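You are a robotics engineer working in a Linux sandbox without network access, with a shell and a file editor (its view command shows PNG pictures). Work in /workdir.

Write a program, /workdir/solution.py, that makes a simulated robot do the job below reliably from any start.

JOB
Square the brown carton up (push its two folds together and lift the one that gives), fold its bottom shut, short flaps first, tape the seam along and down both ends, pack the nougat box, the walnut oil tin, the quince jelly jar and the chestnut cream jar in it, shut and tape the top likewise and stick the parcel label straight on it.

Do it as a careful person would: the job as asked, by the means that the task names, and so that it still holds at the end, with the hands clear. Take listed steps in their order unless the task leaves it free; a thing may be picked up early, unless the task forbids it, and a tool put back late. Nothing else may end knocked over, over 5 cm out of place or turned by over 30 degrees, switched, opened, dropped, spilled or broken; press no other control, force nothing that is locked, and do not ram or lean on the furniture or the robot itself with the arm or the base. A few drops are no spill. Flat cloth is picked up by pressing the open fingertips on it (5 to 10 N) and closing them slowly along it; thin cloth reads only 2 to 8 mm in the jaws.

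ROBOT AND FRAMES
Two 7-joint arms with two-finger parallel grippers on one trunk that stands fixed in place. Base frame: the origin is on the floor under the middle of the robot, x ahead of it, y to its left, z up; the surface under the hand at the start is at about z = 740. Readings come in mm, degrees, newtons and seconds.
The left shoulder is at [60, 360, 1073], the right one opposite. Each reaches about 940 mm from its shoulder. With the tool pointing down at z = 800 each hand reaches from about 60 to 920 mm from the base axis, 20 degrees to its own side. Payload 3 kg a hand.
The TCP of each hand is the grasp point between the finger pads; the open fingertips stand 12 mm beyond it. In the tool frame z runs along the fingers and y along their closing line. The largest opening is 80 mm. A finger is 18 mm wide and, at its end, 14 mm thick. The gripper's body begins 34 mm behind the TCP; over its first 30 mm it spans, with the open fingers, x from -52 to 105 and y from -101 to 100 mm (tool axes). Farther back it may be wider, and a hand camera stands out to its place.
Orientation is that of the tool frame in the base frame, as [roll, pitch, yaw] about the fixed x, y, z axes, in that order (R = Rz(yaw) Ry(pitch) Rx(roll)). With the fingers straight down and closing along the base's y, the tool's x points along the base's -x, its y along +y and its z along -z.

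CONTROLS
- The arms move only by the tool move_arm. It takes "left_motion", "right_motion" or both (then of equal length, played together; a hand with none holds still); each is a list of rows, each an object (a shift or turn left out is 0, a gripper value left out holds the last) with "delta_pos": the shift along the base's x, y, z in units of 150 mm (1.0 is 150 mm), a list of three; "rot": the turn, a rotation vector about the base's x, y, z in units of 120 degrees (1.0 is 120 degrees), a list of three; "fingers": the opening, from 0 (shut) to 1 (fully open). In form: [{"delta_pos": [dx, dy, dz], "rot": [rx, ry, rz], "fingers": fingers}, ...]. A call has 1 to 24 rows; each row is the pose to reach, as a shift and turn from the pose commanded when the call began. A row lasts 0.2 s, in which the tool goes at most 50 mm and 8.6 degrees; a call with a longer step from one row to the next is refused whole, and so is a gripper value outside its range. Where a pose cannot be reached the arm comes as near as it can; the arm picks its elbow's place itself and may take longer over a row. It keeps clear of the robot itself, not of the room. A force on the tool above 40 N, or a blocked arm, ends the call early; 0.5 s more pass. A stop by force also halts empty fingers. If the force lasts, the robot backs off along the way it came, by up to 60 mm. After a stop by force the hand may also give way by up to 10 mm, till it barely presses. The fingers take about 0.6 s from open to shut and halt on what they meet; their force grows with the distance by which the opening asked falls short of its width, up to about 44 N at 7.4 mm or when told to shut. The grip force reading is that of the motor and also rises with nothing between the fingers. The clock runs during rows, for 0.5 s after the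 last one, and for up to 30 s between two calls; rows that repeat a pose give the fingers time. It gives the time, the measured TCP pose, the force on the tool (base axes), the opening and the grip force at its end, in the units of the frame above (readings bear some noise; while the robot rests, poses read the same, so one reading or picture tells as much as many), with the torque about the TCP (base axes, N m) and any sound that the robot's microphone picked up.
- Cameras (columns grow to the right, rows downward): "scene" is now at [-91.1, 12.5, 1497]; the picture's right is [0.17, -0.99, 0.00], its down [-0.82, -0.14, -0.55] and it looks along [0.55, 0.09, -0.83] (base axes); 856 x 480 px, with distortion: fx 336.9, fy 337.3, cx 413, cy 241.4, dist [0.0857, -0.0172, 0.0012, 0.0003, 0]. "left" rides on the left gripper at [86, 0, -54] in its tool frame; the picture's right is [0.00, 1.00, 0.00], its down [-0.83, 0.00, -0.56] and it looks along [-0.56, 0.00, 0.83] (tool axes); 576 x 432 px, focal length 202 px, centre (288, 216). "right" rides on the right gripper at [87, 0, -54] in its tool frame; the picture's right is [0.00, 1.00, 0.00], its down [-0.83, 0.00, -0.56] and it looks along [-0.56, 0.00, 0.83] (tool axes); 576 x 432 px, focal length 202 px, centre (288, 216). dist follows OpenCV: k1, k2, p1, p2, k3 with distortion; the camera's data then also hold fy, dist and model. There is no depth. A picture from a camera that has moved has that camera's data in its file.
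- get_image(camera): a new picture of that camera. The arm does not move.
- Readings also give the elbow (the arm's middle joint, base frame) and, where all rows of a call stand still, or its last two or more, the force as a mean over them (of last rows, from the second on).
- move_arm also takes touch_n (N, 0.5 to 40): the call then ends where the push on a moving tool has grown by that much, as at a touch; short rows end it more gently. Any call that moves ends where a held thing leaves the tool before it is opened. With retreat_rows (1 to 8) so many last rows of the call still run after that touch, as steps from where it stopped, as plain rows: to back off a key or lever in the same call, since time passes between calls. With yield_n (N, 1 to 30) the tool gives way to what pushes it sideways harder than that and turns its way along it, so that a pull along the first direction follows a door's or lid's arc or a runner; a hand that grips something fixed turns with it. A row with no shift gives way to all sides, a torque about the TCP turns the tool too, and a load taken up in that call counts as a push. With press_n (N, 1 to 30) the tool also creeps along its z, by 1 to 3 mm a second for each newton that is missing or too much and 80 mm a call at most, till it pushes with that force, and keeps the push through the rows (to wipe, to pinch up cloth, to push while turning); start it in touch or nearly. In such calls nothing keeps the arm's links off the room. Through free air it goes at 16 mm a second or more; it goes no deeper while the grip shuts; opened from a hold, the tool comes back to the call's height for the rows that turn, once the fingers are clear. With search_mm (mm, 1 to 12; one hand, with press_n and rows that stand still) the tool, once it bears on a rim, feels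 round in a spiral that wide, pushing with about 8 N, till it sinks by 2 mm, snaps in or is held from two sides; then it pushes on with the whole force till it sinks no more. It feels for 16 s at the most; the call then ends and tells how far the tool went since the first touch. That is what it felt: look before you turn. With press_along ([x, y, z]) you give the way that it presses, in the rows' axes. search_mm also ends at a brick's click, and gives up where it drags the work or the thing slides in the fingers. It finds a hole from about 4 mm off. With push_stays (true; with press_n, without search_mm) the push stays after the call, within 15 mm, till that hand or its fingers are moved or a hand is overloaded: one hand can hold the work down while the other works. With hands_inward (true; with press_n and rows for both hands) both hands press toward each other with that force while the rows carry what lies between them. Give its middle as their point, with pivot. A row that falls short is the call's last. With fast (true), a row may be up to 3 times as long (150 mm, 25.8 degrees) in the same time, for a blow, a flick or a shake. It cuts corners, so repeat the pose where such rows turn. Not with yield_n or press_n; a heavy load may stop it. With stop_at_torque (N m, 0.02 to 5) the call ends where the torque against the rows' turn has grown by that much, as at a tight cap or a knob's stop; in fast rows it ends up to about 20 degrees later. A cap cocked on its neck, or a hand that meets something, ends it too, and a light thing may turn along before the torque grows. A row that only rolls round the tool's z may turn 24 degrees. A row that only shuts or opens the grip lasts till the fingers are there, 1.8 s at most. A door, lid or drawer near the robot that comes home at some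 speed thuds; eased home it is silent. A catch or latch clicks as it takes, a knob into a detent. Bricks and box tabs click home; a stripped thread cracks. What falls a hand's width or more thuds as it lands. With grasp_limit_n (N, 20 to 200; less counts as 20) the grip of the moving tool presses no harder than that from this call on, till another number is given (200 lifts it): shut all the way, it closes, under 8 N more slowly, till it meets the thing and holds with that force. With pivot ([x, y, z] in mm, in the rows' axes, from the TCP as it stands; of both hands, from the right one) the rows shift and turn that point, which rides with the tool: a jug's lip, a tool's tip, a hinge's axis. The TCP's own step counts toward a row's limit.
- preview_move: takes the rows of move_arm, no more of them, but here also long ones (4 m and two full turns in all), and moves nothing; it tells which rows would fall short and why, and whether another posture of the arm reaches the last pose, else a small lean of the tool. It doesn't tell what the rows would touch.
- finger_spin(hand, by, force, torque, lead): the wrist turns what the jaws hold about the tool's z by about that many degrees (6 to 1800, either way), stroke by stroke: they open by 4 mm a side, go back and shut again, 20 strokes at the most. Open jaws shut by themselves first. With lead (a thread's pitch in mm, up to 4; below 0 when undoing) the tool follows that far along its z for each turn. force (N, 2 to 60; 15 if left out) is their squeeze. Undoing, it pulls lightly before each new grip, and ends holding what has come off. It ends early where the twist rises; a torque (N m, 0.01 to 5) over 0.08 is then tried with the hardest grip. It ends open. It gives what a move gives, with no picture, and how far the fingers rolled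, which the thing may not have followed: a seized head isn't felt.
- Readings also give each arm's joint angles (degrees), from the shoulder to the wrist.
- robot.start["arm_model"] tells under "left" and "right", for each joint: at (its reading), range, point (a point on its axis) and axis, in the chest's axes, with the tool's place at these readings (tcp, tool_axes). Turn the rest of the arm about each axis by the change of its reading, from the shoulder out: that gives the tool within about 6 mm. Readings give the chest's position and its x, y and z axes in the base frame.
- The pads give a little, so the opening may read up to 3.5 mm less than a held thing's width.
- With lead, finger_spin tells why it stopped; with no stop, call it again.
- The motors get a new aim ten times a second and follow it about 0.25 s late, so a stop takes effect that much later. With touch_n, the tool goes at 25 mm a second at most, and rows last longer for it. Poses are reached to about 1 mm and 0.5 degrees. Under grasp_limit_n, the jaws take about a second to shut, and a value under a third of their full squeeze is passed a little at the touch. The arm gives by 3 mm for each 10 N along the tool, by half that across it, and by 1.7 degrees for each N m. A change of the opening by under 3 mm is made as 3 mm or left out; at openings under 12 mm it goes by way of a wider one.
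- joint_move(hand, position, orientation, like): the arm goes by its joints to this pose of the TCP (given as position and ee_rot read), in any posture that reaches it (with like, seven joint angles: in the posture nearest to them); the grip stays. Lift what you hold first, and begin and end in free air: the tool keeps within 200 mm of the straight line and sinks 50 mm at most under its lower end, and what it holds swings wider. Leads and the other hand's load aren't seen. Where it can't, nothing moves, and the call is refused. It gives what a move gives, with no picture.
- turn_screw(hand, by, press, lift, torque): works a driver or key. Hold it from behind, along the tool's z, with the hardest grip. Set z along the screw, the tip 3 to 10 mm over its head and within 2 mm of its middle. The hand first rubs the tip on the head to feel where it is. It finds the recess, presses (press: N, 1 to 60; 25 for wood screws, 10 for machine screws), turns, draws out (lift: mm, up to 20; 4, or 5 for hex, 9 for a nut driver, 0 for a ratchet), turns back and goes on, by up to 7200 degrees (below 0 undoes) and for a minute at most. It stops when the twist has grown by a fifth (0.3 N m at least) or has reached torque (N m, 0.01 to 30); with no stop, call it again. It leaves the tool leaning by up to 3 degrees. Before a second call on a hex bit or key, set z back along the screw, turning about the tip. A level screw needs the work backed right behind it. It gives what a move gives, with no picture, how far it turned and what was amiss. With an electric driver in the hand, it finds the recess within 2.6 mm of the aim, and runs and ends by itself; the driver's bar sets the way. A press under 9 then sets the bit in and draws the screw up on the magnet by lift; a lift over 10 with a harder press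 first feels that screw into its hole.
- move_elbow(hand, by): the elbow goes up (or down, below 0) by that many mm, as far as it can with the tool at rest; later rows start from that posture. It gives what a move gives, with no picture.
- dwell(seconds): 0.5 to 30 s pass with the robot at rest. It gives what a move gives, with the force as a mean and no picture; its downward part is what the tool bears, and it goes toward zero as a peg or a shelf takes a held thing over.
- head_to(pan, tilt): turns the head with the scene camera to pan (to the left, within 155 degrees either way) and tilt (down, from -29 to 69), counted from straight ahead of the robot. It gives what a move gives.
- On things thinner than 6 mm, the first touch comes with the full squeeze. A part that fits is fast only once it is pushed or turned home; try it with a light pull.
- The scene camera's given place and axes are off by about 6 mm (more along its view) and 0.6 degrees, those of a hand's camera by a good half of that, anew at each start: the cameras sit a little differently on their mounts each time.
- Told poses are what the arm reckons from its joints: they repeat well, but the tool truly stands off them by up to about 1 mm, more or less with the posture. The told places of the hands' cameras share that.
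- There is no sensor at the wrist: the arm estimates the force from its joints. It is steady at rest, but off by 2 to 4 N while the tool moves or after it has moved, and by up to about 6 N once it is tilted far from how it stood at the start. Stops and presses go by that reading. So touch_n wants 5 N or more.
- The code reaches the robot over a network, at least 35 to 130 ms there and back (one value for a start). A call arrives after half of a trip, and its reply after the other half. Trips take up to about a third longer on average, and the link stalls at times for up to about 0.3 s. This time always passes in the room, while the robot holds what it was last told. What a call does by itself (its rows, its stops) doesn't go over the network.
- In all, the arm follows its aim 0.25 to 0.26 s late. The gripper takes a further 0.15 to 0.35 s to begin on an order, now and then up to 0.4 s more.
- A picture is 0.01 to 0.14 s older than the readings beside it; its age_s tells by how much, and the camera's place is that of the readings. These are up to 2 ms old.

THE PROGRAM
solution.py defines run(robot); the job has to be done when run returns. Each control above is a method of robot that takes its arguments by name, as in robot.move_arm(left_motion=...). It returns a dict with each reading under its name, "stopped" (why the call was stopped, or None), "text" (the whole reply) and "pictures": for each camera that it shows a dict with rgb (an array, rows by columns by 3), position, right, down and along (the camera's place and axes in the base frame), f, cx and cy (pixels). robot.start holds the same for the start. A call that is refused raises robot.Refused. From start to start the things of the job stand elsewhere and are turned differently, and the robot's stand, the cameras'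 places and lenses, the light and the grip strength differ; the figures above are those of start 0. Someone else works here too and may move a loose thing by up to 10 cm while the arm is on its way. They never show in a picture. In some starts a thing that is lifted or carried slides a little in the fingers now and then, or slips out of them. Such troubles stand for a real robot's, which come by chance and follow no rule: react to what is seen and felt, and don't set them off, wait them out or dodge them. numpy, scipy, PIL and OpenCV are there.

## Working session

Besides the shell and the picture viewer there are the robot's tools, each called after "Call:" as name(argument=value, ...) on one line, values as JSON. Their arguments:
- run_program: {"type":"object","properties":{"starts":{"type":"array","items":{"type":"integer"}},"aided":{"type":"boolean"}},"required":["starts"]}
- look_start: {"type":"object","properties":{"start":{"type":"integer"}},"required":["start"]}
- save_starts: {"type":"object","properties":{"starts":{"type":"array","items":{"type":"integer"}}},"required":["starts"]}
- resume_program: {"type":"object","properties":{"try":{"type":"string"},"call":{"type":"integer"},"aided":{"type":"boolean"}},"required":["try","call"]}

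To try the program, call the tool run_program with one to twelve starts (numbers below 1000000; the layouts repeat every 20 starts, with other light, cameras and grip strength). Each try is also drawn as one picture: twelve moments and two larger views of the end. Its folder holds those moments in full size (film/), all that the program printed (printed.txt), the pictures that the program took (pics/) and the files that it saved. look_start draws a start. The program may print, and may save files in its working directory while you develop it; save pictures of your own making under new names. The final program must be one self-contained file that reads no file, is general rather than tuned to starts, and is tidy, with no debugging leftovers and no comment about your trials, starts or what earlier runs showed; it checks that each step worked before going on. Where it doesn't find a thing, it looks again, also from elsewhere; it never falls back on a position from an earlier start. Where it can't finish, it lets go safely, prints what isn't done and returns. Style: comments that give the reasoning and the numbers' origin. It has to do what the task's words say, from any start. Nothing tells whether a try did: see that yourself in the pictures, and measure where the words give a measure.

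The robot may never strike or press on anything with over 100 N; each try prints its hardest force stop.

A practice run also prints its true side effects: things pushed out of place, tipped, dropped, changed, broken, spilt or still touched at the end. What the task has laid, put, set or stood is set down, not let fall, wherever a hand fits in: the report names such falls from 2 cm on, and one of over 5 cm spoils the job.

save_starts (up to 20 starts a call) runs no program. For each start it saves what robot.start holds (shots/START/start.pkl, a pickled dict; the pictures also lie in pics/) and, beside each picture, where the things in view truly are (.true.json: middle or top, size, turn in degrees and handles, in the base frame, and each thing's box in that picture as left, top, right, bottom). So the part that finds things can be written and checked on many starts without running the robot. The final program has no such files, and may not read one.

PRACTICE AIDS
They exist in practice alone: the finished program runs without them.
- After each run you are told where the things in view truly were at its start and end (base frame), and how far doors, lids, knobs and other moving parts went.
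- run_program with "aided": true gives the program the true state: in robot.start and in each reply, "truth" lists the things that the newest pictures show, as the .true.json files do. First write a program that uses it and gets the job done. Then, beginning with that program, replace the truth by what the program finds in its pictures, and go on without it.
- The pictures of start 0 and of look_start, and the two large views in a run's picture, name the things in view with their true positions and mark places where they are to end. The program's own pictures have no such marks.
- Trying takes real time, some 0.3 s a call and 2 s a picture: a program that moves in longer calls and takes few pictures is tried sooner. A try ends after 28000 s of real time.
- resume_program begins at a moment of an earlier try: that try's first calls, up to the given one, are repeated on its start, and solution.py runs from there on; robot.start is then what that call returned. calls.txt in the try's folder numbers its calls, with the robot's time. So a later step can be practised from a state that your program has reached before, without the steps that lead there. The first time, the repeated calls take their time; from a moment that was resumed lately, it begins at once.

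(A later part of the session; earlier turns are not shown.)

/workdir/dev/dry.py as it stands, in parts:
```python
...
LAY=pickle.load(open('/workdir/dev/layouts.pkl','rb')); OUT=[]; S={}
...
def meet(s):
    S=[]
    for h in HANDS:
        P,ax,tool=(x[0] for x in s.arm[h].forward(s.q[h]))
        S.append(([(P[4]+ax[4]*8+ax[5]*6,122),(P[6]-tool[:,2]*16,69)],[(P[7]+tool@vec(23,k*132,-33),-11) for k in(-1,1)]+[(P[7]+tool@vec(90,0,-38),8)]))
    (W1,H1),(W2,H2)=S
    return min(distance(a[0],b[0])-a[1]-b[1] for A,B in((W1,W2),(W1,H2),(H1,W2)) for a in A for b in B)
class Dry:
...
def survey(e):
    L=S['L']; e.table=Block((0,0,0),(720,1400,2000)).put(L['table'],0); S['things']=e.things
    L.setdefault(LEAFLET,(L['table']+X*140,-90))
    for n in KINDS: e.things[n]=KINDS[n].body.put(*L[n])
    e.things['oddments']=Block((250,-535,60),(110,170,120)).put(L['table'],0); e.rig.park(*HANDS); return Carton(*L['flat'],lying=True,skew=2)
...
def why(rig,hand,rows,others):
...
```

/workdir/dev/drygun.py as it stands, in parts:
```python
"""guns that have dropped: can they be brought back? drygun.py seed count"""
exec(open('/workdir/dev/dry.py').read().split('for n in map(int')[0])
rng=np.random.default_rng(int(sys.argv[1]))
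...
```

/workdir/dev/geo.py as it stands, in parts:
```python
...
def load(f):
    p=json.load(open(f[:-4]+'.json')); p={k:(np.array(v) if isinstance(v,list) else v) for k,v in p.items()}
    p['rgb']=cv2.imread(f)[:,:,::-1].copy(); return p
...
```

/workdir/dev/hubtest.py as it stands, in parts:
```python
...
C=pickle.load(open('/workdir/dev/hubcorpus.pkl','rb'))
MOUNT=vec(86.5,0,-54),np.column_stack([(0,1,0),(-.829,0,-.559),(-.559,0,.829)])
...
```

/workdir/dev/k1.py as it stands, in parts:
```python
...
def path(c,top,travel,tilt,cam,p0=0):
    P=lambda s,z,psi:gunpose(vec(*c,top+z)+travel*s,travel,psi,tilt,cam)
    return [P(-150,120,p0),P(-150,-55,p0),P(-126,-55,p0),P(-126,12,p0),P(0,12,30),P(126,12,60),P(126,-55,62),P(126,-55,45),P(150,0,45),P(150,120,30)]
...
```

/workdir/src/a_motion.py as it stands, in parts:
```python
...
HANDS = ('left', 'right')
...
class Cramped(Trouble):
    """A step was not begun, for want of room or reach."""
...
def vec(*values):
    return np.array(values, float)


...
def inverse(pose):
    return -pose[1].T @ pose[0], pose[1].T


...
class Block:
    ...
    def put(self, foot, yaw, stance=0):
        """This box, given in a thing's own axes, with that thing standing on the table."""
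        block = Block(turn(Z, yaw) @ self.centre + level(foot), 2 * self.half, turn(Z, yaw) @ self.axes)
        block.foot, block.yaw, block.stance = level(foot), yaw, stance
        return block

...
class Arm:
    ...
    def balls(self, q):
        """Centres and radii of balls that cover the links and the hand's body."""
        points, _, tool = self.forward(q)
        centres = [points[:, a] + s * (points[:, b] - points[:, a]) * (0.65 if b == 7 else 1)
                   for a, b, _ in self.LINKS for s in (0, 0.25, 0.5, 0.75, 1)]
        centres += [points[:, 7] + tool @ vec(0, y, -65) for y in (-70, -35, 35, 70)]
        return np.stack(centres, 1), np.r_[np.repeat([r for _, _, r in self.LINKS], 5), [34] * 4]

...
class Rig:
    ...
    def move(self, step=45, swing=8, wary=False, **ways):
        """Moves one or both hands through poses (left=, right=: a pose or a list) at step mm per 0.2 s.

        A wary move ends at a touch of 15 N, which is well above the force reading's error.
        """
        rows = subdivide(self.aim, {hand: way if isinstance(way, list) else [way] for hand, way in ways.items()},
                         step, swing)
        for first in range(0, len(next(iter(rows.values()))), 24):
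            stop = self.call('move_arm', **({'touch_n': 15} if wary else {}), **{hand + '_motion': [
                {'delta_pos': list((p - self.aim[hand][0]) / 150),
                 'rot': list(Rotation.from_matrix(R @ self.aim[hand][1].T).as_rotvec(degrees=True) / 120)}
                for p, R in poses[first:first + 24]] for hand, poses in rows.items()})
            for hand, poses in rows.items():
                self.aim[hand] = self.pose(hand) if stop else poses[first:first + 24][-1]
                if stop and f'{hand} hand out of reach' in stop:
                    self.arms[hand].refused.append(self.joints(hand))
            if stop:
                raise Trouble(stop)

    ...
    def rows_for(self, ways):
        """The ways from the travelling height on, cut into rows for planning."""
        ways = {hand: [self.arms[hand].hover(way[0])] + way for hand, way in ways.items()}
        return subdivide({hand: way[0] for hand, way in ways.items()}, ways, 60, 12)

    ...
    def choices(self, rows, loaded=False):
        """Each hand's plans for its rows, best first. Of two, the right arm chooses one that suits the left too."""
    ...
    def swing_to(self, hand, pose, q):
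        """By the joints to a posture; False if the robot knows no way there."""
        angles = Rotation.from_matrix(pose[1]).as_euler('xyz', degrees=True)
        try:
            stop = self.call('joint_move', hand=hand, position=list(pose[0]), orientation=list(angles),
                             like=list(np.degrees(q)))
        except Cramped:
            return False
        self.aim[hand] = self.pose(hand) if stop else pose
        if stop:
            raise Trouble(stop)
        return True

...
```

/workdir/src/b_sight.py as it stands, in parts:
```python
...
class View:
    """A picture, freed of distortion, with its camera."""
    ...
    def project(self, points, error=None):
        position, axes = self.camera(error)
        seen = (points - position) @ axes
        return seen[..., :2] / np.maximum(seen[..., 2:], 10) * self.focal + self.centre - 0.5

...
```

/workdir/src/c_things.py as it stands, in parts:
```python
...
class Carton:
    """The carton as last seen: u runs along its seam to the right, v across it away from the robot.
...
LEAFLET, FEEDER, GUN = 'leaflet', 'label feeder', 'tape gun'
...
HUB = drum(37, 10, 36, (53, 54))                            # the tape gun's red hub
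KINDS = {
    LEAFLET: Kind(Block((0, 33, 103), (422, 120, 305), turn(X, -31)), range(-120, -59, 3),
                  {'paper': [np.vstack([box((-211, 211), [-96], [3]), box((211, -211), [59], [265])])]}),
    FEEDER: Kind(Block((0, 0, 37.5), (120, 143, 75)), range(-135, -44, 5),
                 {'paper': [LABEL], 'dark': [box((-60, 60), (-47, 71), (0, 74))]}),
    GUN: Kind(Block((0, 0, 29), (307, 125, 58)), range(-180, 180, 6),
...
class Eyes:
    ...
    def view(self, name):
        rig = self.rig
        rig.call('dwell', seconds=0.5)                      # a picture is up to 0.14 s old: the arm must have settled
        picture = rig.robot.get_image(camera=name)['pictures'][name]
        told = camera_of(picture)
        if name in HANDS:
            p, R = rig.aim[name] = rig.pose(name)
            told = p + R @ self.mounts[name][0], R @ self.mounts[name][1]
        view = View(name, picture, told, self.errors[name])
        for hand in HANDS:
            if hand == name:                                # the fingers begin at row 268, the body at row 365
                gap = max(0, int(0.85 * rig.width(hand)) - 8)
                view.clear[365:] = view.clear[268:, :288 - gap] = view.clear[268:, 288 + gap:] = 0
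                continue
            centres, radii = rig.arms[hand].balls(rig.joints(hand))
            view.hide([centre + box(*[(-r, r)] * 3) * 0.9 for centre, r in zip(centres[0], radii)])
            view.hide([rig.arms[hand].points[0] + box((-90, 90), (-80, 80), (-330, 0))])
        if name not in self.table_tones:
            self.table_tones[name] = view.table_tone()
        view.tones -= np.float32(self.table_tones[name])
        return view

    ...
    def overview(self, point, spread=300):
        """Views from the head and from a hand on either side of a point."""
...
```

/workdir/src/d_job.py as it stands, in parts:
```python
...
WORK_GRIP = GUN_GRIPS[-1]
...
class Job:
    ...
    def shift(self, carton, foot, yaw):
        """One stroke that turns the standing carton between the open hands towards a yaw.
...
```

View /workdir/runs/110_start115/film.png

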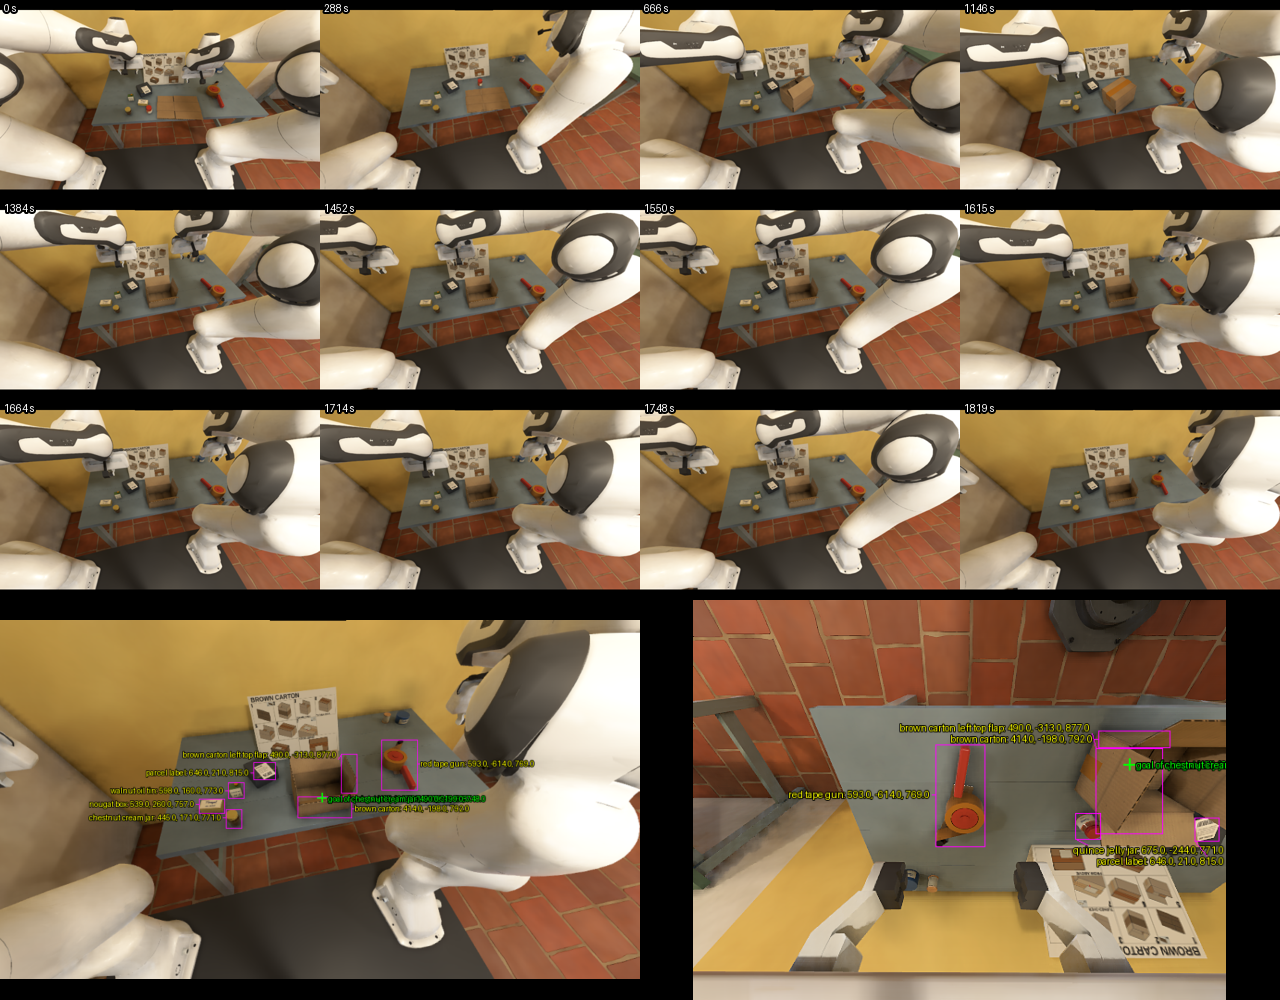

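```bash
cd /workdir && python3 - <<'E'
import json,glob,os
L=sorted(glob.glob('/workdir/runs/110_start119/pics/*.json'),key=lambda p:int(os.path.basename(p).split('_')[0]))
for p in L:
    n=int(os.path.basename(p).split('_')[0])
    if (n>200) and 'scene' not in p and 'true' not in p:
        j=json.load(open(p)); print(os.path.basename(p)[:-5], [round(x) for x in j['position']],end='; ')
E
echo; awk '$1>=255' runs/110_start119/calls.txt | sed 's/ s / /; s/move_arm/m/; s/joint_move/J/; s/get_image/I/; s/dwell/d/' | tr '\n' ';' | cut -c1-3000; cat dev/dd
```

```text
201_right [749, -670, 1183]; 225_left [442, 6, 1183]; 227_right [444, -594, 1183]; 248_left [446, 12, 1183]; 250_right [446, -590, 1183]; 278_left [445, 68, 1183]; 280_right [444, -533, 1183]; 299_left [442, 81, 1183]; 301_right [444, -519, 1184]; 334_left [443, 81, 1184]; 336_right [444, -519, 1182]; 366_left [442, 81, 1183]; 368_right [443, -520, 1183]; 390_left [437, 130, 1183]; 392_right [436, -471, 1184]; 402_right [614, -707, 927]; 407_right [611, -709, 856]; 411_right [661, -462, 1002]; 426_right [605, -362, 1049]; 440_right [559, -281, 1130]; 454_right [725, -394, 1068]; 462_left [438, 131, 1183]; 464_right [439, -470, 1183]; 470_left [437, 131, 1183]; 472_right [439, -470, 1184]; 490_left [438, 131, 1183]; 492_right [438, -468, 1183]; 507_left [436, 131, 1184]; 509_right [437, -469, 1183]; 524_left [437, 131, 1183]; 526_right [437, -470, 1183]; 541_left [436, 132, 1183]; 543_right [437, -469, 1183]; 558_left [436, 131, 1183]; 560_right [438, -470, 1183]; 575_left [436, 131, 1183]; 577_right [437, -470, 1183]; 597_left [436, 131, 1183]; 599_right [438, -469, 1183]; 619_left [436, 130, 1183]; 621_right [437, -469, 1183]; 641_left [436, 131, 1183]; 643_right [437, -469, 1183]; 647_right [302, -619, 1183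]; 654_right [750, -676, 896]; 666_right [584, -648, 1182]; 
255 520.1 m;256 522.4 m;257 525.8 m;258 528.3 J;259 529.5 d;260 529.6 I;261 530.7 d;262 530.9 I;263 532.0 d;264 532.1 I;265 539.6 J;266 542.6 m;267 544.8 m;268 546.2 m;269 547.5 m;270 548.3 m;271 549.2 m;272 550.0 m;273 550.8 m;274 551.7 m;275 552.5 m;276 558.0 m;277 562.6 m;278 567.8 m;279 569.6 m;280 570.8 m;281 571.6 m;282 572.5 m;283 573.3 m;284 574.1 m;285 575.0 m;286 580.4 m;287 585.0 m;288 590.0 m;289 591.5 m;290 594.6 m;291 597.5 J;292 598.6 d;293 598.7 I;294 599.9 d;295 600.0 I;296 601.2 d;297 601.3 I;298 609.7 J;299 612.9 m;300 615.1 m;301 616.3 m;302 620.7 m;303 623.5 J;304 625.4 m;305 627.7 m;306 632.7 m;307 634.7 m;308 637.7 m;309 639.4 m;310 640.8 m;311 645.4 m;312 647.0 m;313 648.4 m;314 653.9 m;315 656.5 m;316 659.5 m;317 662.1 m;318 663.6 m;319 665.7 m;320 670.2 m;321 672.5 J;322 673.6 d;323 673.7 I;324 674.9 d;325 675.1 I;326 676.3 d;327 676.4 I;328 683.8 J;329 691.7 m;330 693.1 m;331 696.6 J;332 699.0 m;333 700.4 m;334 702.5 m;335 704.3 m;336 705.7 m;337 707.5 m;338 709.4 m;339 710.4 m;340 712.2 m;341 714.0 m;342 716.0 m;343 718.1 J;344 722.0 m;345 723.1 d;346 723.3 I;347 724.5 d;348 724.6 I;349 725.7 d;350 725.9 I;351 733.4 m;352 739.3 J;353 740.5 m;354 745.9 m;355 747.3 m;356 750.8 J;357 752.0 m;358 754.2 m;359 755.3 d;360 755.4 I;361 759.0 m;362 760.7 m;363 761.8 d;364 761.9 I;365 764.5 m;366 768.9 m;367 770.1 d;368 770.2 I;369 771.7 m;370 773.1 m;371 773.9 m;372 774.7 m;373 775.5 m;374 776.4 m;375 777.2 m;376 778.2 m;377 779.0 m;378 780.0 m;379 780.8 m;380 783.6 m;381 788.4 m;382 789.5 d;383 789.7 I;384 790.5 m;385 791.4 m;386 792.2 m;387 793.0 m;388 793.8 m;389 794.6 m;390 795.5 m;391 796.3 m;392 801.8 m;393 803.0 m;394 805.0 m;395 806.2 d;396 806.3 I;397 811.8 m;398 814.2 m;399 815.8 m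;400 817.9 m;401 819.3 m;402 821.5 m;403 824.1 m;404 825.5 m;405 827.3 m;406 831.0 m;407 832.0 m;408 833.2 m;409 834.4 d;410 834.5 I;411 836.2 m;412 842.3 J;413 846.2 m;414 847.3 d;415 847.4 I;416 848.6 d;417 848.7 I;418 849.9 d;419 850.0 I;420 851.1 m;421 852.3 m;422 853.4 d;423 853.5 I;424 854.7 d;425 854.8 I;426 856.0 d;427 856.1 I;428 861.2 m;429 863.5 m;430 865.6 m;431 867.8 m;432 869.6 m;433 870.5 m;434 872.9 m;435 875.5 m;436 876.4 m;437 878.7 m;438 881.3 m;439 883.1 m;440 886.6 m;441 890.3 m;442 891.4 d;443 891.5 I;444 892.7 d;445 892.8 I;446 894.0 d;447 894.1 I;448 899.7 J;449 902.6 m;450 905.9 J;451 909.6 J;452 915.1 m;453 920.2 m;454 923.6 J;455 924.7 d;456 924.8 I;457 926.0 d;458 926.1 I;459 927.3 d;460 927.4 I;461 933.5 J;462 936.3 m;463 940.0 J;464 943.7 J;465 949.2 m;466 954.2 m;467 957.2 J;468 958.4 d;469 958.5 I;470 959.7 d;471 959.8 I;472 961.0 d;473 961.1 I;474 967.1 J;475 969.9 m;476 974.0 J;477 977.7 J;478 983.3 m;479 988.3 m;480 991.8 m;481 992.9 d;482 993.0 I;483 994.2 d;484 994.4 I;485 995.5 d;486 995.6 I;487 1001.8 J;488 1003.9 m;489 1007.1 J;490 1010.8 J;491 1016.4 m;492 1021.5 m;493 1025.1 J;494 1026.2 d;495 1026.4 I;496 1027.5 d;497 1027.7 I;498 1028.8 d;499 1029.0 I;500 1035.0 J;501 1037.9 m;502 1042.5 J;503 1046
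#!/bin/bash
cd /workdir; dev/rs; export OMP_NUM_THREADS=1; a=(); b=(); i=0; for s in "$@"; do if ((i++%2)); then b+=($s); else a+=($s); fi; done
(python3 dev/dry.py ${a[@]} > /tmp/d1 2>&1 & python3 dev/dry.py ${b[@]} > /tmp/d2 2>&1; wait); cat /tmp/d1 /tmp/d2 | grep -v "^  " | sed "s, table;,;,; s,  *, ,g; s, | HITS {},,; s,\. , ,g" | cut -c1-420
```

View /workdir/runs/110_start119/film.png

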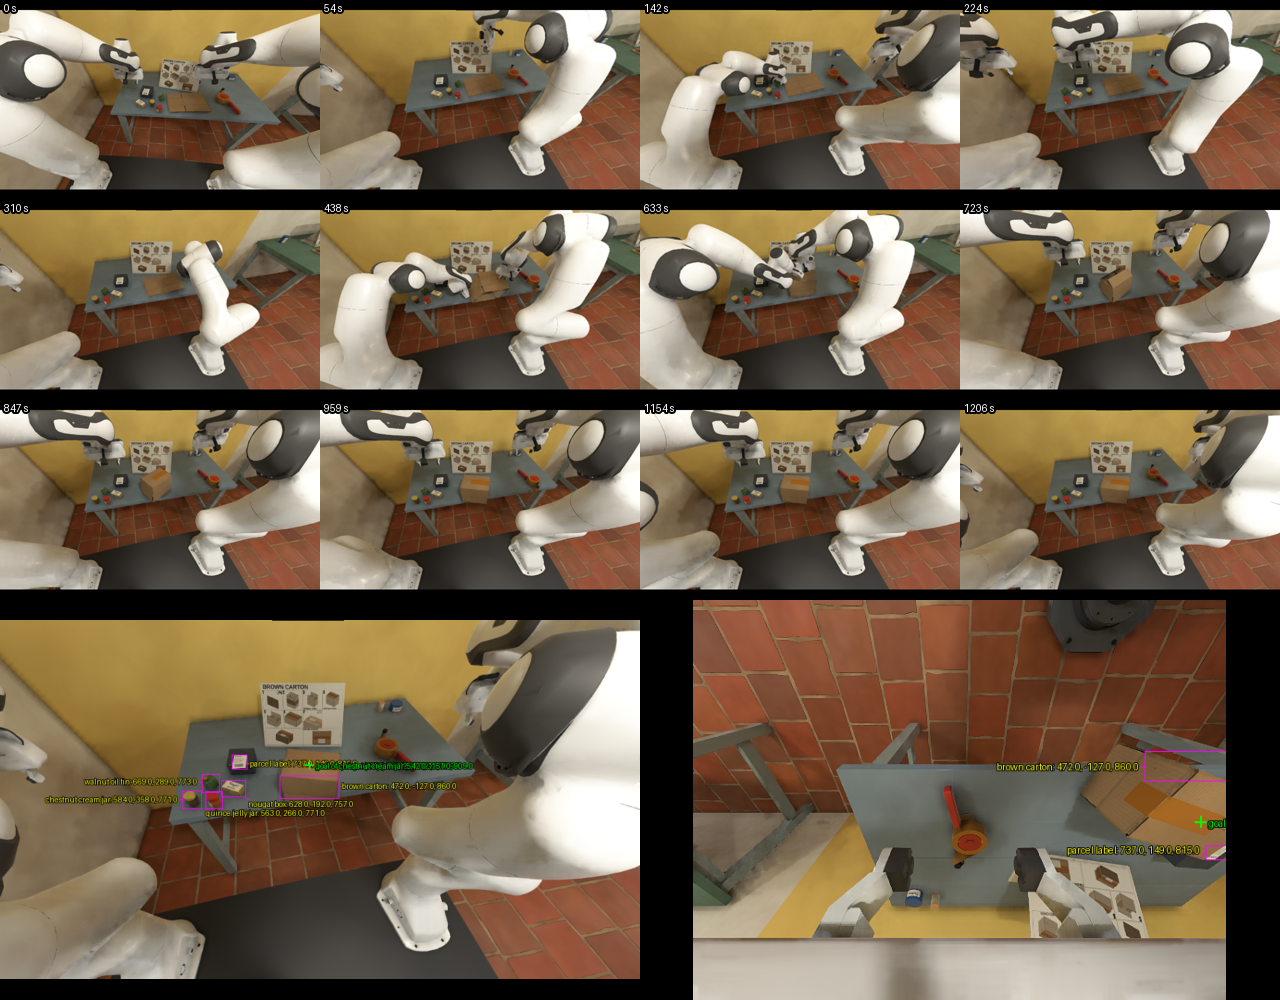

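```bash
cd /workdir && cat dev/dry.py | head -90; grep -h "refused" runs/10[0-9]_*/log.txt | cut -c1-170 | sed 's/[0-9.]\+/N/g' | sort | uniq -c | sort -rn | head
```

```text
"""kinematics-only stand-in for the robot: dry.py starts..."""
import sys,pickle,os,inspect,time
os.makedirs('/tmp/dry/%d'%os.getpid(),exist_ok=True); os.chdir('/tmp/dry/%d'%os.getpid())
exec(open('/workdir/solution.py').read())
LAY=pickle.load(open('/workdir/dev/layouts.pkl','rb')); OUT=[]; S={}
def caller():
    return next((f.function for f in inspect.stack(0) if (f.function in Job.__dict__ or f.function in('bend','go_on')) and f.function not in('take','best','carry','gun_mishaps')),'?')
def note(*a):
    if a[0]=='  plan':
        if len(a)<3 or a[2][0]<3: OUT.append('%s:%s %s'%(caller()+str(next(f.lineno for f in inspect.stack(0) if f.function==caller())),a[1][0],a[2][0] if len(a)>2 else 'NONE'))
    elif a[0]=='  stroke' and os.environ.get('WHY'): OUT.append(str(a[1:]))
    elif a[0]=='  best' and a[2]<5: OUT.append('%s:best%d=%d'%(caller(),a[1],a[2]))
    elif a[0]=='  best' and caller() in('go_on','lay_label','tape','lay_strip'): OUT.append('%s %d:%d'%(caller()[:4],a[1],a[2]))
    elif a[0] in('  option','station','tape at','  aside','  slide','TROUBLE','GAVE UP','TROUBLE gun') or 'Trace' in str(a[0]) or 'Error' in str(a[0]): OUT.append(' '.join(str(x[:2].round()) if isinstance(x,np.ndarray) else str(x) for x in a[:3]))
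print=lambda *a:None
def meet(s):
    S=[]
    for h in HANDS:
        P,ax,tool=(x[0] for x in s.arm[h].forward(s.q[h]))
        S.append(([(P[4]+ax[4]*8+ax[5]*6,122),(P[6]-tool[:,2]*16,69)],[(P[7]+tool@vec(23,k*132,-33),-11) for k in(-1,1)]+[(P[7]+tool@vec(90,0,-38),8)]))
    (W1,H1),(W2,H2)=S
    return min(distance(a[0],b[0])-a[1]-b[1] for A,B in((W1,W2),(W1,H2),(H1,W2)) for a in A for b in B)
class Dry:
    class Refused(Exception): pass
    def __init__(s,n):
        s.start=pickle.load(open(f'/workdir/shots/{n}/start.pkl','rb'))
        s.arm={h:Arm(s.start,h,{}) for h in HANDS}; s.q={h:np.radians([s.start[h+'_joint angles']]) for h in HANDS}
        s.cmd={h:(np.array(s.start[h+'_position']),Rotation.from_euler('xyz',s.start[h+'_ee_rot'],degrees=True).as_matrix()) for h in HANDS}
        s.w={h:80 for h in HANDS}; s.hits={}; s.log=[]; s.swings=0
    def rep(s,text=''):
        r=dict(s.start,text=text,stopped=None)
        for h in HANDS:
            r[h+'_position']=list(s.cmd[h][0]); r[h+'_ee_rot']=list(Rotation.from_matrix(s.cmd[h][1]).as_euler('xyz',degrees=True)); r[h+'_joint angles']=list(np.degrees(s.q[h][0])); r[h+'_gripper_width']=s.w[h]; r[h+'_grasp_force']=20
        return r
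    def move_arm(s,**kw):
        t=''
        first=dict(s.cmd)
        for i in range(24):
            for h,row in [(h,kw[h+'_motion'][i]) for h in HANDS if i<len(kw.get(h+'_motion',[]))]:
                p0,R0=first[h]
                s.cmd[h]=(p0+150*np.array(row.get('delta_pos',[0,0,0])),Rotation.from_rotvec(120*np.array(row.get('rot',[0,0,0.])),degrees=True).as_matrix()@R0)
                s.q[h],miss=s.arm[h].solve(s.q[h],s.cmd[h],4)
                if miss[0]>2: t='%s out of reach in %s %s'%(h,[(f.function,f.lineno) for f in inspect.stack(0)[3:6]],np.degrees(s.q[h][0]).round())
                if os.environ.get('TRACE') and caller() in os.environ['TRACE'].split(','): s.log.append('%s %s %s %s %.0f'%(caller(),h[0],s.cmd[h][0].round(),np.degrees(s.q[h][0]).round(),miss[0]))
                if miss[0]>2 and s.log: sys.stdout.write('\n'.join(s.log[-int(os.environ.get('N',60))::3])+'\n'); os._exit(sys.stdout.flush() or 0)
                g=round(meet(s)); k=caller() if g<25 else 0
                if 0: s.hits['ARMS '+k]=min(s.hits.get('ARMS '+k,99),g)
                if 'fingers' in row:
                    s.w[h]=80*row['fingers'] or 22*any(f.function=='take' for f in inspect.stack(0))
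                if s.cmd[h][0][2]<1100:
                    P=hand_points(s.w[h])@s.cmd[h][1].T+s.cmd[h][0]
                    if os.environ.get('EXT') and 'job' in S and S['job'].station is not None:
                        Q=(P-S['job'].station)[P[:,2]<825]
                        if len(Q): E=S.setdefault('ext',{}).setdefault(caller(),[999,-999,999,-999]); E[:]=min(E[0],Q[:,0].min()),max(E[1],Q[:,0].max()),min(E[2],Q[:,1].min()),max(E[3],Q[:,1].max())
                    for n,b in S['things'].items():
                        d=b.distance(P).min()
                        if d<2 and not(caller() in('stow','move_good','carry_gun','set_gun_down','lay_strip','draw_label','lay_label') and b.distance(s.cmd[h][0][None])[0]<80):
                            k=caller()+'/'+n[:4]; s.hits[k]=min(s.hits.get(k,9),round(d))
        return s.rep(t)
    def joint_move(s,hand,position,orientation,like):
        if s.w[hand]==22: OUT.append('loaded swing in '+caller())
        s.cmd[hand]=(np.array(position),Rotation.from_euler('xyz',orientation,degrees=True).as_matrix()); s.q[hand]=np.radians([like]); return s.rep()
    def __getattr__(s,k): return lambda **kw:s.rep()
def survey(e):
    L=S['L']; e.table=Block((0,0,0),(720,1400,2000)).put(L['table'],0); S['things']=e.things
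    L.setdefault(LEAFLET,(L['table']+X*140,-90))
    for n in KINDS: e.things[n]=KINDS[n].body.put(*L[n])
    e.things['oddments']=Block((250,-535,60),(110,170,120)).put(L['table'],0); e.rig.park(*HANDS); return Carton(*L['flat'],lying=True,skew=2)
def carton(e,*g):
    e.overview(g[0].foot); return g[0]
Eyes.survey=survey; Eyes.carton=carton; Eyes.view=lambda e,n:namedtuple("V","name")(n); Eyes.spot=lambda *a,**k:True; Eyes.find=lambda e,n,v:e.things[n]; Eyes.gun_in_hand=lambda e,g:np.zeros(3)
Eyes.taped=lambda e,views,*a:S['tape'][-1] if views is e.views else len(views)>0 or OUT.append('no glance at tab')
def wrapm(name,after):
    f=getattr(Job,name)
    def g(job,*a): r=f(job,*a); after(job,*a); return r
    g.__name__=name; setattr(Job,name,g)
wrapm('lay_strip',lambda j,c:S['tape'].update({1:1}))
wrapm('shift',lambda j,c,f,y:y<-180 and j.expected[0].yaw>c.yaw and S['tape'].update({1:S['tape'][-1],-1:S['tape'][1]}))
wrapm('tape',lambda j:S['tape'].update({1:0,-1:0}))
wrapm('lay_label',lambda j,*a:S.update(label=1)); wrapm('draw_label',lambda j,*a:S.update(drawn=1))
def _cg(j,stands):
    f=compose(j.rig.last_low,inverse(j.pick)); g=j.things[GUN]; p,R=compose(f,(g.foot,turn(Z,g.yaw))); j.things[GUN]=KINDS[GUN].body.put(p,bearing(R[:,0])); OUT.append('gun %s %.0f'%(p[:2].round(),j.things[GUN].yaw))
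wrapm('carry_gun',_cg); wrapm('set_gun_down',lambda j,p:setattr(j.rig,'last_low',p))
def why(rig,hand,rows,others):
    arm=rig.arms[hand]; q=arm.postures(rows[0],rig.joints(hand))
    if not len(q): return 'unreachable start %s'%rows[0][0]
    j,r,trail=arm.follow(q,rows,others); ease=np.minimum(j,r); k=ease.argmax(); T=trail[k]; prev=np.vstack([q[k],T[:-1]])
    terms={}
    for i,(p,o) in enumerate(zip(rows,others)):
        x=T[i:i+1]; m=np.degrees(np.minimum(x-arm.limits[:,0],arm.limits[:,1]-x))[0]; m[3]=min(m[3]+8,(np.degrees(x[0,3])-33)/2)
     27   refused it found no way there; nothing moved
```

```bash
cd /workdir && dev/rs >/dev/null; sed -n 90,130p dev/dry.py | cut -c1-260; cat > /tmp/t119.py <<'E'
import sys
src=open('/workdir/dev/dry.py').read(); src=src[:src.index('def why(')]
exec(src)
import builtins; P=builtins.print
n=19; S.clear(); S['L']=LAY[n]; S['tape']={1:0,-1:0}; r=Dry(n); j=Job(r); S['job']=j; j.carton=j.eyes.survey()
j.things[GUN]=KINDS[GUN].body.put((520,-640),195)
for x,y,yaw in ((542,-151,-109),(508,-170,-110),(500,-170,-112)):
    c=Carton((x,y),yaw,lying=False,shut_above=True); j.eyes.overview(c.foot)
    def prep(fingers=None,**ways):
        rig=j.rig; rows=rig.rows_for(ways); ch=rig.choices(rows)
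        for h in ch: P(h,rows[h][0][0].round(),[(round(e),l is not None,np.degrees(t[0]).round().tolist()) for e,l,t in ch[h][:3]])
        (a,ra),(b,rb)=(rig.arms[h].balls(ch[h][0][2][:1]) for h in HANDS)
        g=np.linalg.norm(a[0][:,None]-b[0],axis=2)-ra[:,None]-rb; k=np.unravel_index(g.argmin(),g.shape); P('gap',g.min().round(),k, 'armonly',g[:16].min().round(),g[:,:16].min().round())
        r2=Dry(n); r2.q={h:ch[h][0][2][:1] for h in HANDS}; P('meet',meet(r2))
        raise Cramped('x')
    old=j.rig.prepare; j.rig.prepare=prep
    with suppress(Cramped): j.shift(c,vec(508,-170,740),-240)
    j.rig.prepare=old
E
python3 /tmp/t119.py 2>&1 | tail -20; grep -h -A6 "stroke.* 1[56][0-9]\b" runs/10[0-9]_*/log.txt | grep -A4 "stroke" | grep "stroke\|plan\|refused" | head -24 | cut -c1-140
```

```text
        x=T[i:i+1]; m=np.degrees(np.minimum(x-arm.limits[:,0],arm.limits[:,1]-x))[0]; m[3]=min(m[3]+8,(np.degrees(x[0,3])-33)/2)
        e0=arm.ease(x,None)[1][0]; e1=arm.ease(x,o)[1][0]
        t={'j%d'%(m.argmin()+1):m.min(),'miss':40-20*arm.solve(prev[i:i+1],p,2)[1][0],'jump':55-np.degrees(np.abs(x-prev[i]).max())}
        if e0<m.min()-.01: t['room']=e0
        if e1<min(e0,m.min())-.01: t['other']=e1
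        n=min(t,key=t.get); terms[i]=(t[n],n)
    i=next(i for i in terms if terms[i][0]<=max(0,min(v[0] for v in terms.values()))+.01)
    return '%s %.0f row %d/%d at %s q %s'%(terms[i][1],ease[k],i,len(rows),rows[i][0].round(),np.degrees(T[i]).round())
_prep=Rig.prepare
def prep(rig,fingers=None,loaded=False,but=None,**ways):
    if os.environ.get('WHY'):
        rig.rise(*ways); rows=rig.rows_for(ways); C=rig.choices(rows,loaded)
        for h,p in C.items():
            if not p or p[0][0]<(6 if caller()==os.environ['WHY'] else 3): len([o for o in OUT if 'WHY' in o])<3 and OUT.append('\n   WHY %s %s %s\n'%(caller(),h,why(rig,h,rows[h],rig.arms['right'].obstacle(C['right'][0][2]) if h=='left' and len(C)>1 else rig.
    return _prep(rig,fingers,loaded,but,**ways)
Rig.prepare=prep
def feel(rig,hand,d,n,far,stride=0): rig.slide(hand,d*far*.7); return far*.7
Rig.feel=feel
search=lambda *a:(np.zeros(3),0,1-S['drawn'] if a[3]==10 else S['label'])
save_job=lambda j,k:S.update(job=j); tr=gun_truth=good_truth=label_truth=lambda *a:None
for n in map(int,sys.argv[1:]):
    S.update(L=LAY[n],tape={1:0,-1:0},label=0,drawn=0,things={}); OUT.clear(); d=Dry(n); t=time.time(); run(d)
    sys.stdout.write('%d (%.0fs): %s | HITS %s\n'%(n,time.time()-t,'; '.join(dict.fromkeys(OUT)),d.hits)); sys.stdout.flush()
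    if os.environ.get('EXT'): sys.stdout.write(str({k:np.round(v) for k,v in S['ext'].items()})+'\n')
right [ 645. -187. 1130.] [(22, True, [11.0, 15.0, 4.0, 89.0, 5.0, 85.0, -147.0]), (22, True, [11.0, 15.0, 4.0, 89.0, 5.0, 85.0, -147.0]), (22, False, [13.0, 15.0, 1.0, 89.0, 5.0, 85.0, -147.0])]
left [ 439. -115. 1130.] [(27, True, [39.0, 4.0, 15.0, 107.0, -8.0, 61.0, 37.0]), (27, False, [51.0, 4.0, 2.0, 107.0, -7.0, 61.0, 37.0]), (27, False, [58.0, 4.0, -5.0, 107.0, -6.0, 61.0, 36.0])]
gap 82.0 (np.int64(14), np.int64(8)) armonly 82.0 82.0
meet 41.6318085120283
right [ 611. -207. 1130.] [(18, False, [-40.0, 13.0, 60.0, 99.0, -5.0, 82.0, 40.0]), (18, False, [-40.0, 13.0, 60.0, 99.0, -5.0, 82.0, 40.0]), (14, True, [-7.0, 8.0, 22.0, 99.0, 3.0, 82.0, 34.0])]
left [ 405. -133. 1130.] [(31, False, [59.0, 3.0, -3.0, 109.0, -7.0, 61.0, 39.0]), (31, True, [39.0, 3.0, 18.0, 109.0, -8.0, 61.0, 40.0]), (31, False, [51.0, 3.0, 5.0, 109.0, -7.0, 61.0, 40.0])]
gap 98.0 (np.int64(14), np.int64(8)) armonly 98.0 98.0
meet 47.0766065265328
right [ 601. -211. 1130.] [(18, False, [-42.0, 10.0, 59.0, 102.0, -2.0, 81.0, 40.0]), (18, False, [-42.0, 10.0, 59.0, 102.0, -2.0, 81.0, 40.0]), (14, True, [-8.0, 6.0, 23.0, 102.0, 4.0, 81.0, 36.0])]
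left [ 399. -129. 1130.] [(31, False, [58.0, 1.0, -1.0, 110.0, -7.0, 60.0, 38.0]), (31, True, [39.0, 2.0, 18.0, 110.0, -7.0, 60.0, 38.0]), (31, False, [51.0, 1.0, 6.0, 110.0, -7.0, 60.0, 38.0])]
gap 100.0 (np.int64(14), np.int64(8)) armonly 100.0 100.0
meet 46.77673509283903
  stroke [ 471.2 -157.2  740. ] -109.05111376886782 -90.94888623113218 160.94888623113218
  plan right (20, False, array([-47.,   4.,  65., 106.,   2.,  80.,  36.]))
  plan left (31, False, array([ 57.,  -2.,   2., 115.,  -7.,  60.,  43.]))
  stroke [ 493.7 -166.4  740. ] -19.91931954387035 -40.08068045612964 160.08068045612964
  plan right (31, False, array([12., 10.,  0., 95.,  5., 83., 31.]))
  plan left (33, False, array([ 56.,  -4.,   4., 116.,  -7.,  60.,  43.]))
  stroke [ 467.  -156.6  740. ] -105.20936350771204 -94.79063649228794 164.79063649228794
  plan right (16, True, array([ -7.,   2.,  25., 106.,   4.,  81.,  32.]))
  plan left (27, False, array([ 62.,  -2.,  -2., 114.,  -8.,  61.,  49.]))
  stroke [ 504.6 -170.7  740. ] -19.58230310279093 -40.41769689720907 160.41769689720905
  plan right (30, False, array([14., 12., -2., 92.,  6., 84., 30.]))
  plan left (30, False, array([ 58.,  -2.,   1., 114.,  -7.,  60.,  43.]))
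  stroke [ 449.1 -156.1  740. ] -109.05311334629687 -90.94688665370313 160.94688665370313
  plan right (18, False, array([-18.,  -2.,  34., 111.,   7.,  80.,  33.]))
  plan left (29, False, array([ 64.,  -4.,  -3., 117.,  -8.,  60.,  46.]))
  stroke [ 448.8 -156.5  740. ] -19.75994409391714 -40.24005590608286 160.24005590608283
  plan right (34, False, array([ 17.,   3.,  -2., 105.,   6.,  81.,  33.]))
  plan left (31, False, array([ 62.,  -9.,   1., 122.,  -8.,  60.,  47.]))
  stroke [ 469.8 -158.2  740. ] -109.51865199126448 -90.4813480087355 160.4813480087355
  plan right (20, False, array([-42.,   3.,  59., 107.,   4.,  80.,  36.]))
  plan left (31, False, array([ 57.,  -2.,   2., 115.,  -7.,  60.,  43.]))
  stroke [ 475.9 -161.6  740. ] -20.00108025023238 -39.99891974976762 159.99891974976765
  plan right (33, False, array([10.,  7.,  4., 99.,  5., 82., 32.]))
  plan left (32, False, array([ 63.,  -6.,  -2., 119.,  -8.,  60.,  45.]))
```

```bash
cd /workdir && sed -i 's/vec(508,-170,740)/vec(595,-170,740)/; s/((542,-151,-109),(508,-170,-110),(500,-170,-112))/((545,-152,-109),(543,-151,-109.5),(547,-153,-108.5),(560,-160,-110))/' /tmp/t119.py && python3 /tmp/t119.py 2>&1 | tail -20
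```

```text
right [ 648. -188. 1130.] [(21, False, [65.0, 29.0, -65.0, 87.0, 29.0, 91.0, 18.0]), (21, False, [65.0, 29.0, -65.0, 87.0, 29.0, 91.0, 18.0]), (21, False, [66.0, 30.0, -67.0, 87.0, 30.0, 91.0, 17.0])]
left [ 442. -116. 1130.] [(11, True, [39.0, 4.0, 14.0, 107.0, -8.0, 61.0, 37.0]), (11, False, [51.0, 4.0, 2.0, 107.0, -7.0, 61.0, 37.0]), (11, False, [58.0, 4.0, -5.0, 107.0, -6.0, 61.0, 36.0])]
gap 33.0 (np.int64(13), np.int64(7)) armonly 33.0 33.0
meet 33.210463368564206
right [ 646. -188. 1130.] [(21, False, [66.0, 28.0, -66.0, 87.0, 29.0, 91.0, 18.0]), (21, False, [66.0, 28.0, -66.0, 87.0, 29.0, 91.0, 18.0]), (21, False, [67.0, 29.0, -67.0, 87.0, 30.0, 91.0, 18.0])]
left [ 440. -114. 1130.] [(12, True, [39.0, 4.0, 14.0, 107.0, -7.0, 61.0, 37.0]), (12, False, [51.0, 4.0, 2.0, 107.0, -6.0, 61.0, 36.0]), (12, False, [58.0, 4.0, -5.0, 107.0, -6.0, 61.0, 36.0])]
gap 36.0 (np.int64(13), np.int64(7)) armonly 36.0 36.0
meet 33.3807642953706
right [ 651. -188. 1130.] [(21, False, [65.0, 29.0, -65.0, 86.0, 30.0, 91.0, 17.0]), (21, False, [65.0, 29.0, -65.0, 86.0, 30.0, 91.0, 17.0]), (21, False, [66.0, 31.0, -68.0, 86.0, 32.0, 92.0, 16.0])]
left [ 443. -118. 1130.] [(10, True, [39.0, 5.0, 14.0, 106.0, -8.0, 61.0, 38.0]), (10, False, [51.0, 5.0, 2.0, 106.0, -7.0, 61.0, 37.0]), (10, False, [58.0, 5.0, -6.0, 106.0, -6.0, 61.0, 37.0])]
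gap 30.0 (np.int64(13), np.int64(7)) armonly 30.0 30.0
meet 32.996712031402495
right [ 663. -197. 1130.] [(26, True, [8.0, 18.0, 6.0, 85.0, 4.0, 86.0, -146.0]), (26, True, [8.0, 18.0, 6.0, 85.0, 4.0, 86.0, -146.0]), (26, False, [10.0, 18.0, 4.0, 85.0, 4.0, 86.0, -147.0])]
left [ 457. -123. 1130.] [(26, True, [39.0, 7.0, 13.0, 104.0, -8.0, 61.0, 36.0]), (26, False, [52.0, 7.0, 0.0, 104.0, -6.0, 61.0, 34.0]), (26, False, [54.0, 7.0, -3.0, 104.0, -6.0, 61.0, 34.0])]
gap 81.0 (np.int64(14), np.int64(8)) armonly 81.0 81.0
meet 41.91163708057016
```

```bash
cd /workdir && cat dev/V.py | head -30; cat > /tmp/h.py <<'E'
exec(open('/workdir/dev/hubtest.py').read().split("if __name__")[0])
ims=[]
for r in ('110_start103','110_start100','110_start101'):
    L=C[r]; print(r,[(os.path.basename(p)[:-4],round(j['along'][2],2),np.round(j['position'])) for p,j in L][:5])
    for p,j in L[:3 if r[-1]=='3' else 2][:(3 if r[-1]=='3' else 2)]:
        v=View('right',dict(j,rgb=np.array(Image.open(p).convert('RGB'))),MOUNT,np.zeros(6))
        q,R=inverse(WORK_GRIP); im=np.uint8(np.clip(v.rgb*1.5,0,255)).copy()
        cv2.polylines(im,[cv2.convexHull(np.int32(v.project(HUB@R.T+q)))],True,(0,255,0),1); ims.append(im[:,:,::-1])
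ims=ims[:6]
cv2.imwrite('/workdir/v/a.png',np.vstack([np.hstack(ims[:3]),np.hstack(ims[3:6])]))
E
python3 /tmp/h.py
```

```text
"""load the views of a run: views(run) -> list of (record, View)"""
import os,sys,glob,pickle
os.makedirs('/tmp/w',exist_ok=True); os.chdir('/tmp/w')
exec(open('/workdir/solution.py').read().split('\nRESUME=b')[0])
from PIL import Image
note=lambda *a:print(*a)
def load(run,lo=0,hi=1e9):
    d=sorted(glob.glob('/workdir/runs/%s*'%run))[0]; out=[]; f=open(d+'/views.pkl','rb'); pics=sorted(glob.glob(d+'/pics/*.png'),key=lambda p:int(os.path.basename(p).split('_')[0]))
    recs=[]
    while True:
        try: recs.append(pickle.load(f))
        except EOFError: break
    for r,p in zip(recs[::-1],pics[::-1]):
        if not lo<=r['n']<=hi: continue
        assert r['name'] in p,(r['n'],p)
        v=View(r['name'],dict(r['pic'],rgb=np.array(Image.open(p).convert('RGB'))),r['told'],r['error'])
        v.clear=np.unpackbits(r['clear'])[:v.clear.size].reshape(v.clear.shape).astype(np.float32); v.tones-=np.float32(r['tone']); v.n=r['n']; v.truth=pickle.loads(r['truth']); v.file=p
        out.append(v)
    return out[::-1]
def crop(v,p,r=40,k=4,colour=None,parts=None):
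    c=v.project(np.array([p]))[0]; M=np.float32([[k,0,k*(r-c[0])],[0,k,k*(r-c[1])]])
    im=cv2.warpAffine(v.rgb,M,(2*r*k,2*r*k),flags=cv2.INTER_CUBIC).clip(0,255).astype(np.uint8)
    for part in parts or []:
        q=v.project(part)*k+M[:,2]; cv2.polylines(im,[cv2.convexHull(np.int32(q))],True,(0,255,255),1)
    cv2.putText(im,'%s %s'%(getattr(v,'n',''),v.name),(2,12),0,.4,(255,255,255))
    if colour: im=np.vstack([im,np.repeat((cv2.warpAffine(v.mask(colour)*(.3+.7*v.clear),M,(2*r*k,2*r*k))*255).astype(np.uint8)[...,None],3,2)])
    return im
def sheet(ims,name='a',cols=6):
    ims=list(ims)
    while len(ims)%cols and len(ims)>cols: ims.append(ims[0]*0)
110_start103 [('318_right', -0.99, array([ 485., -769.,  927.])), ('322_right', -0.99, array([ 482., -769.,  857.])), ('326_right', 0.13, array([ 565., -461., 1000.])), ('343_right', 0.16, array([ 508., -361., 1047.])), ('465_right', -0.99, array([ 481., -767.,  857.]))]
110_start100 [('311_right', -0.99, array([ 396., -739.,  857.])), ('315_right', 0.13, array([ 529., -464., 1000.])), ('330_right', 0.14, array([ 472., -362., 1048.])), ('451_right', -0.99, array([ 393., -738.,  856.])), ('456_right', 0.13, array([ 519., -468., 1000.]))]
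110_start101 [('378_right', -0.99, array([ 348., -749.,  857.])), ('382_right', 0.13, array([ 453., -413., 1000.])), ('397_right', 0.15, array([ 394., -314., 1047.])), ('519_right', -0.99, array([ 347., -749.,  858.])), ('525_right', 0.12, array([ 447., -418., 1000.]))]
```

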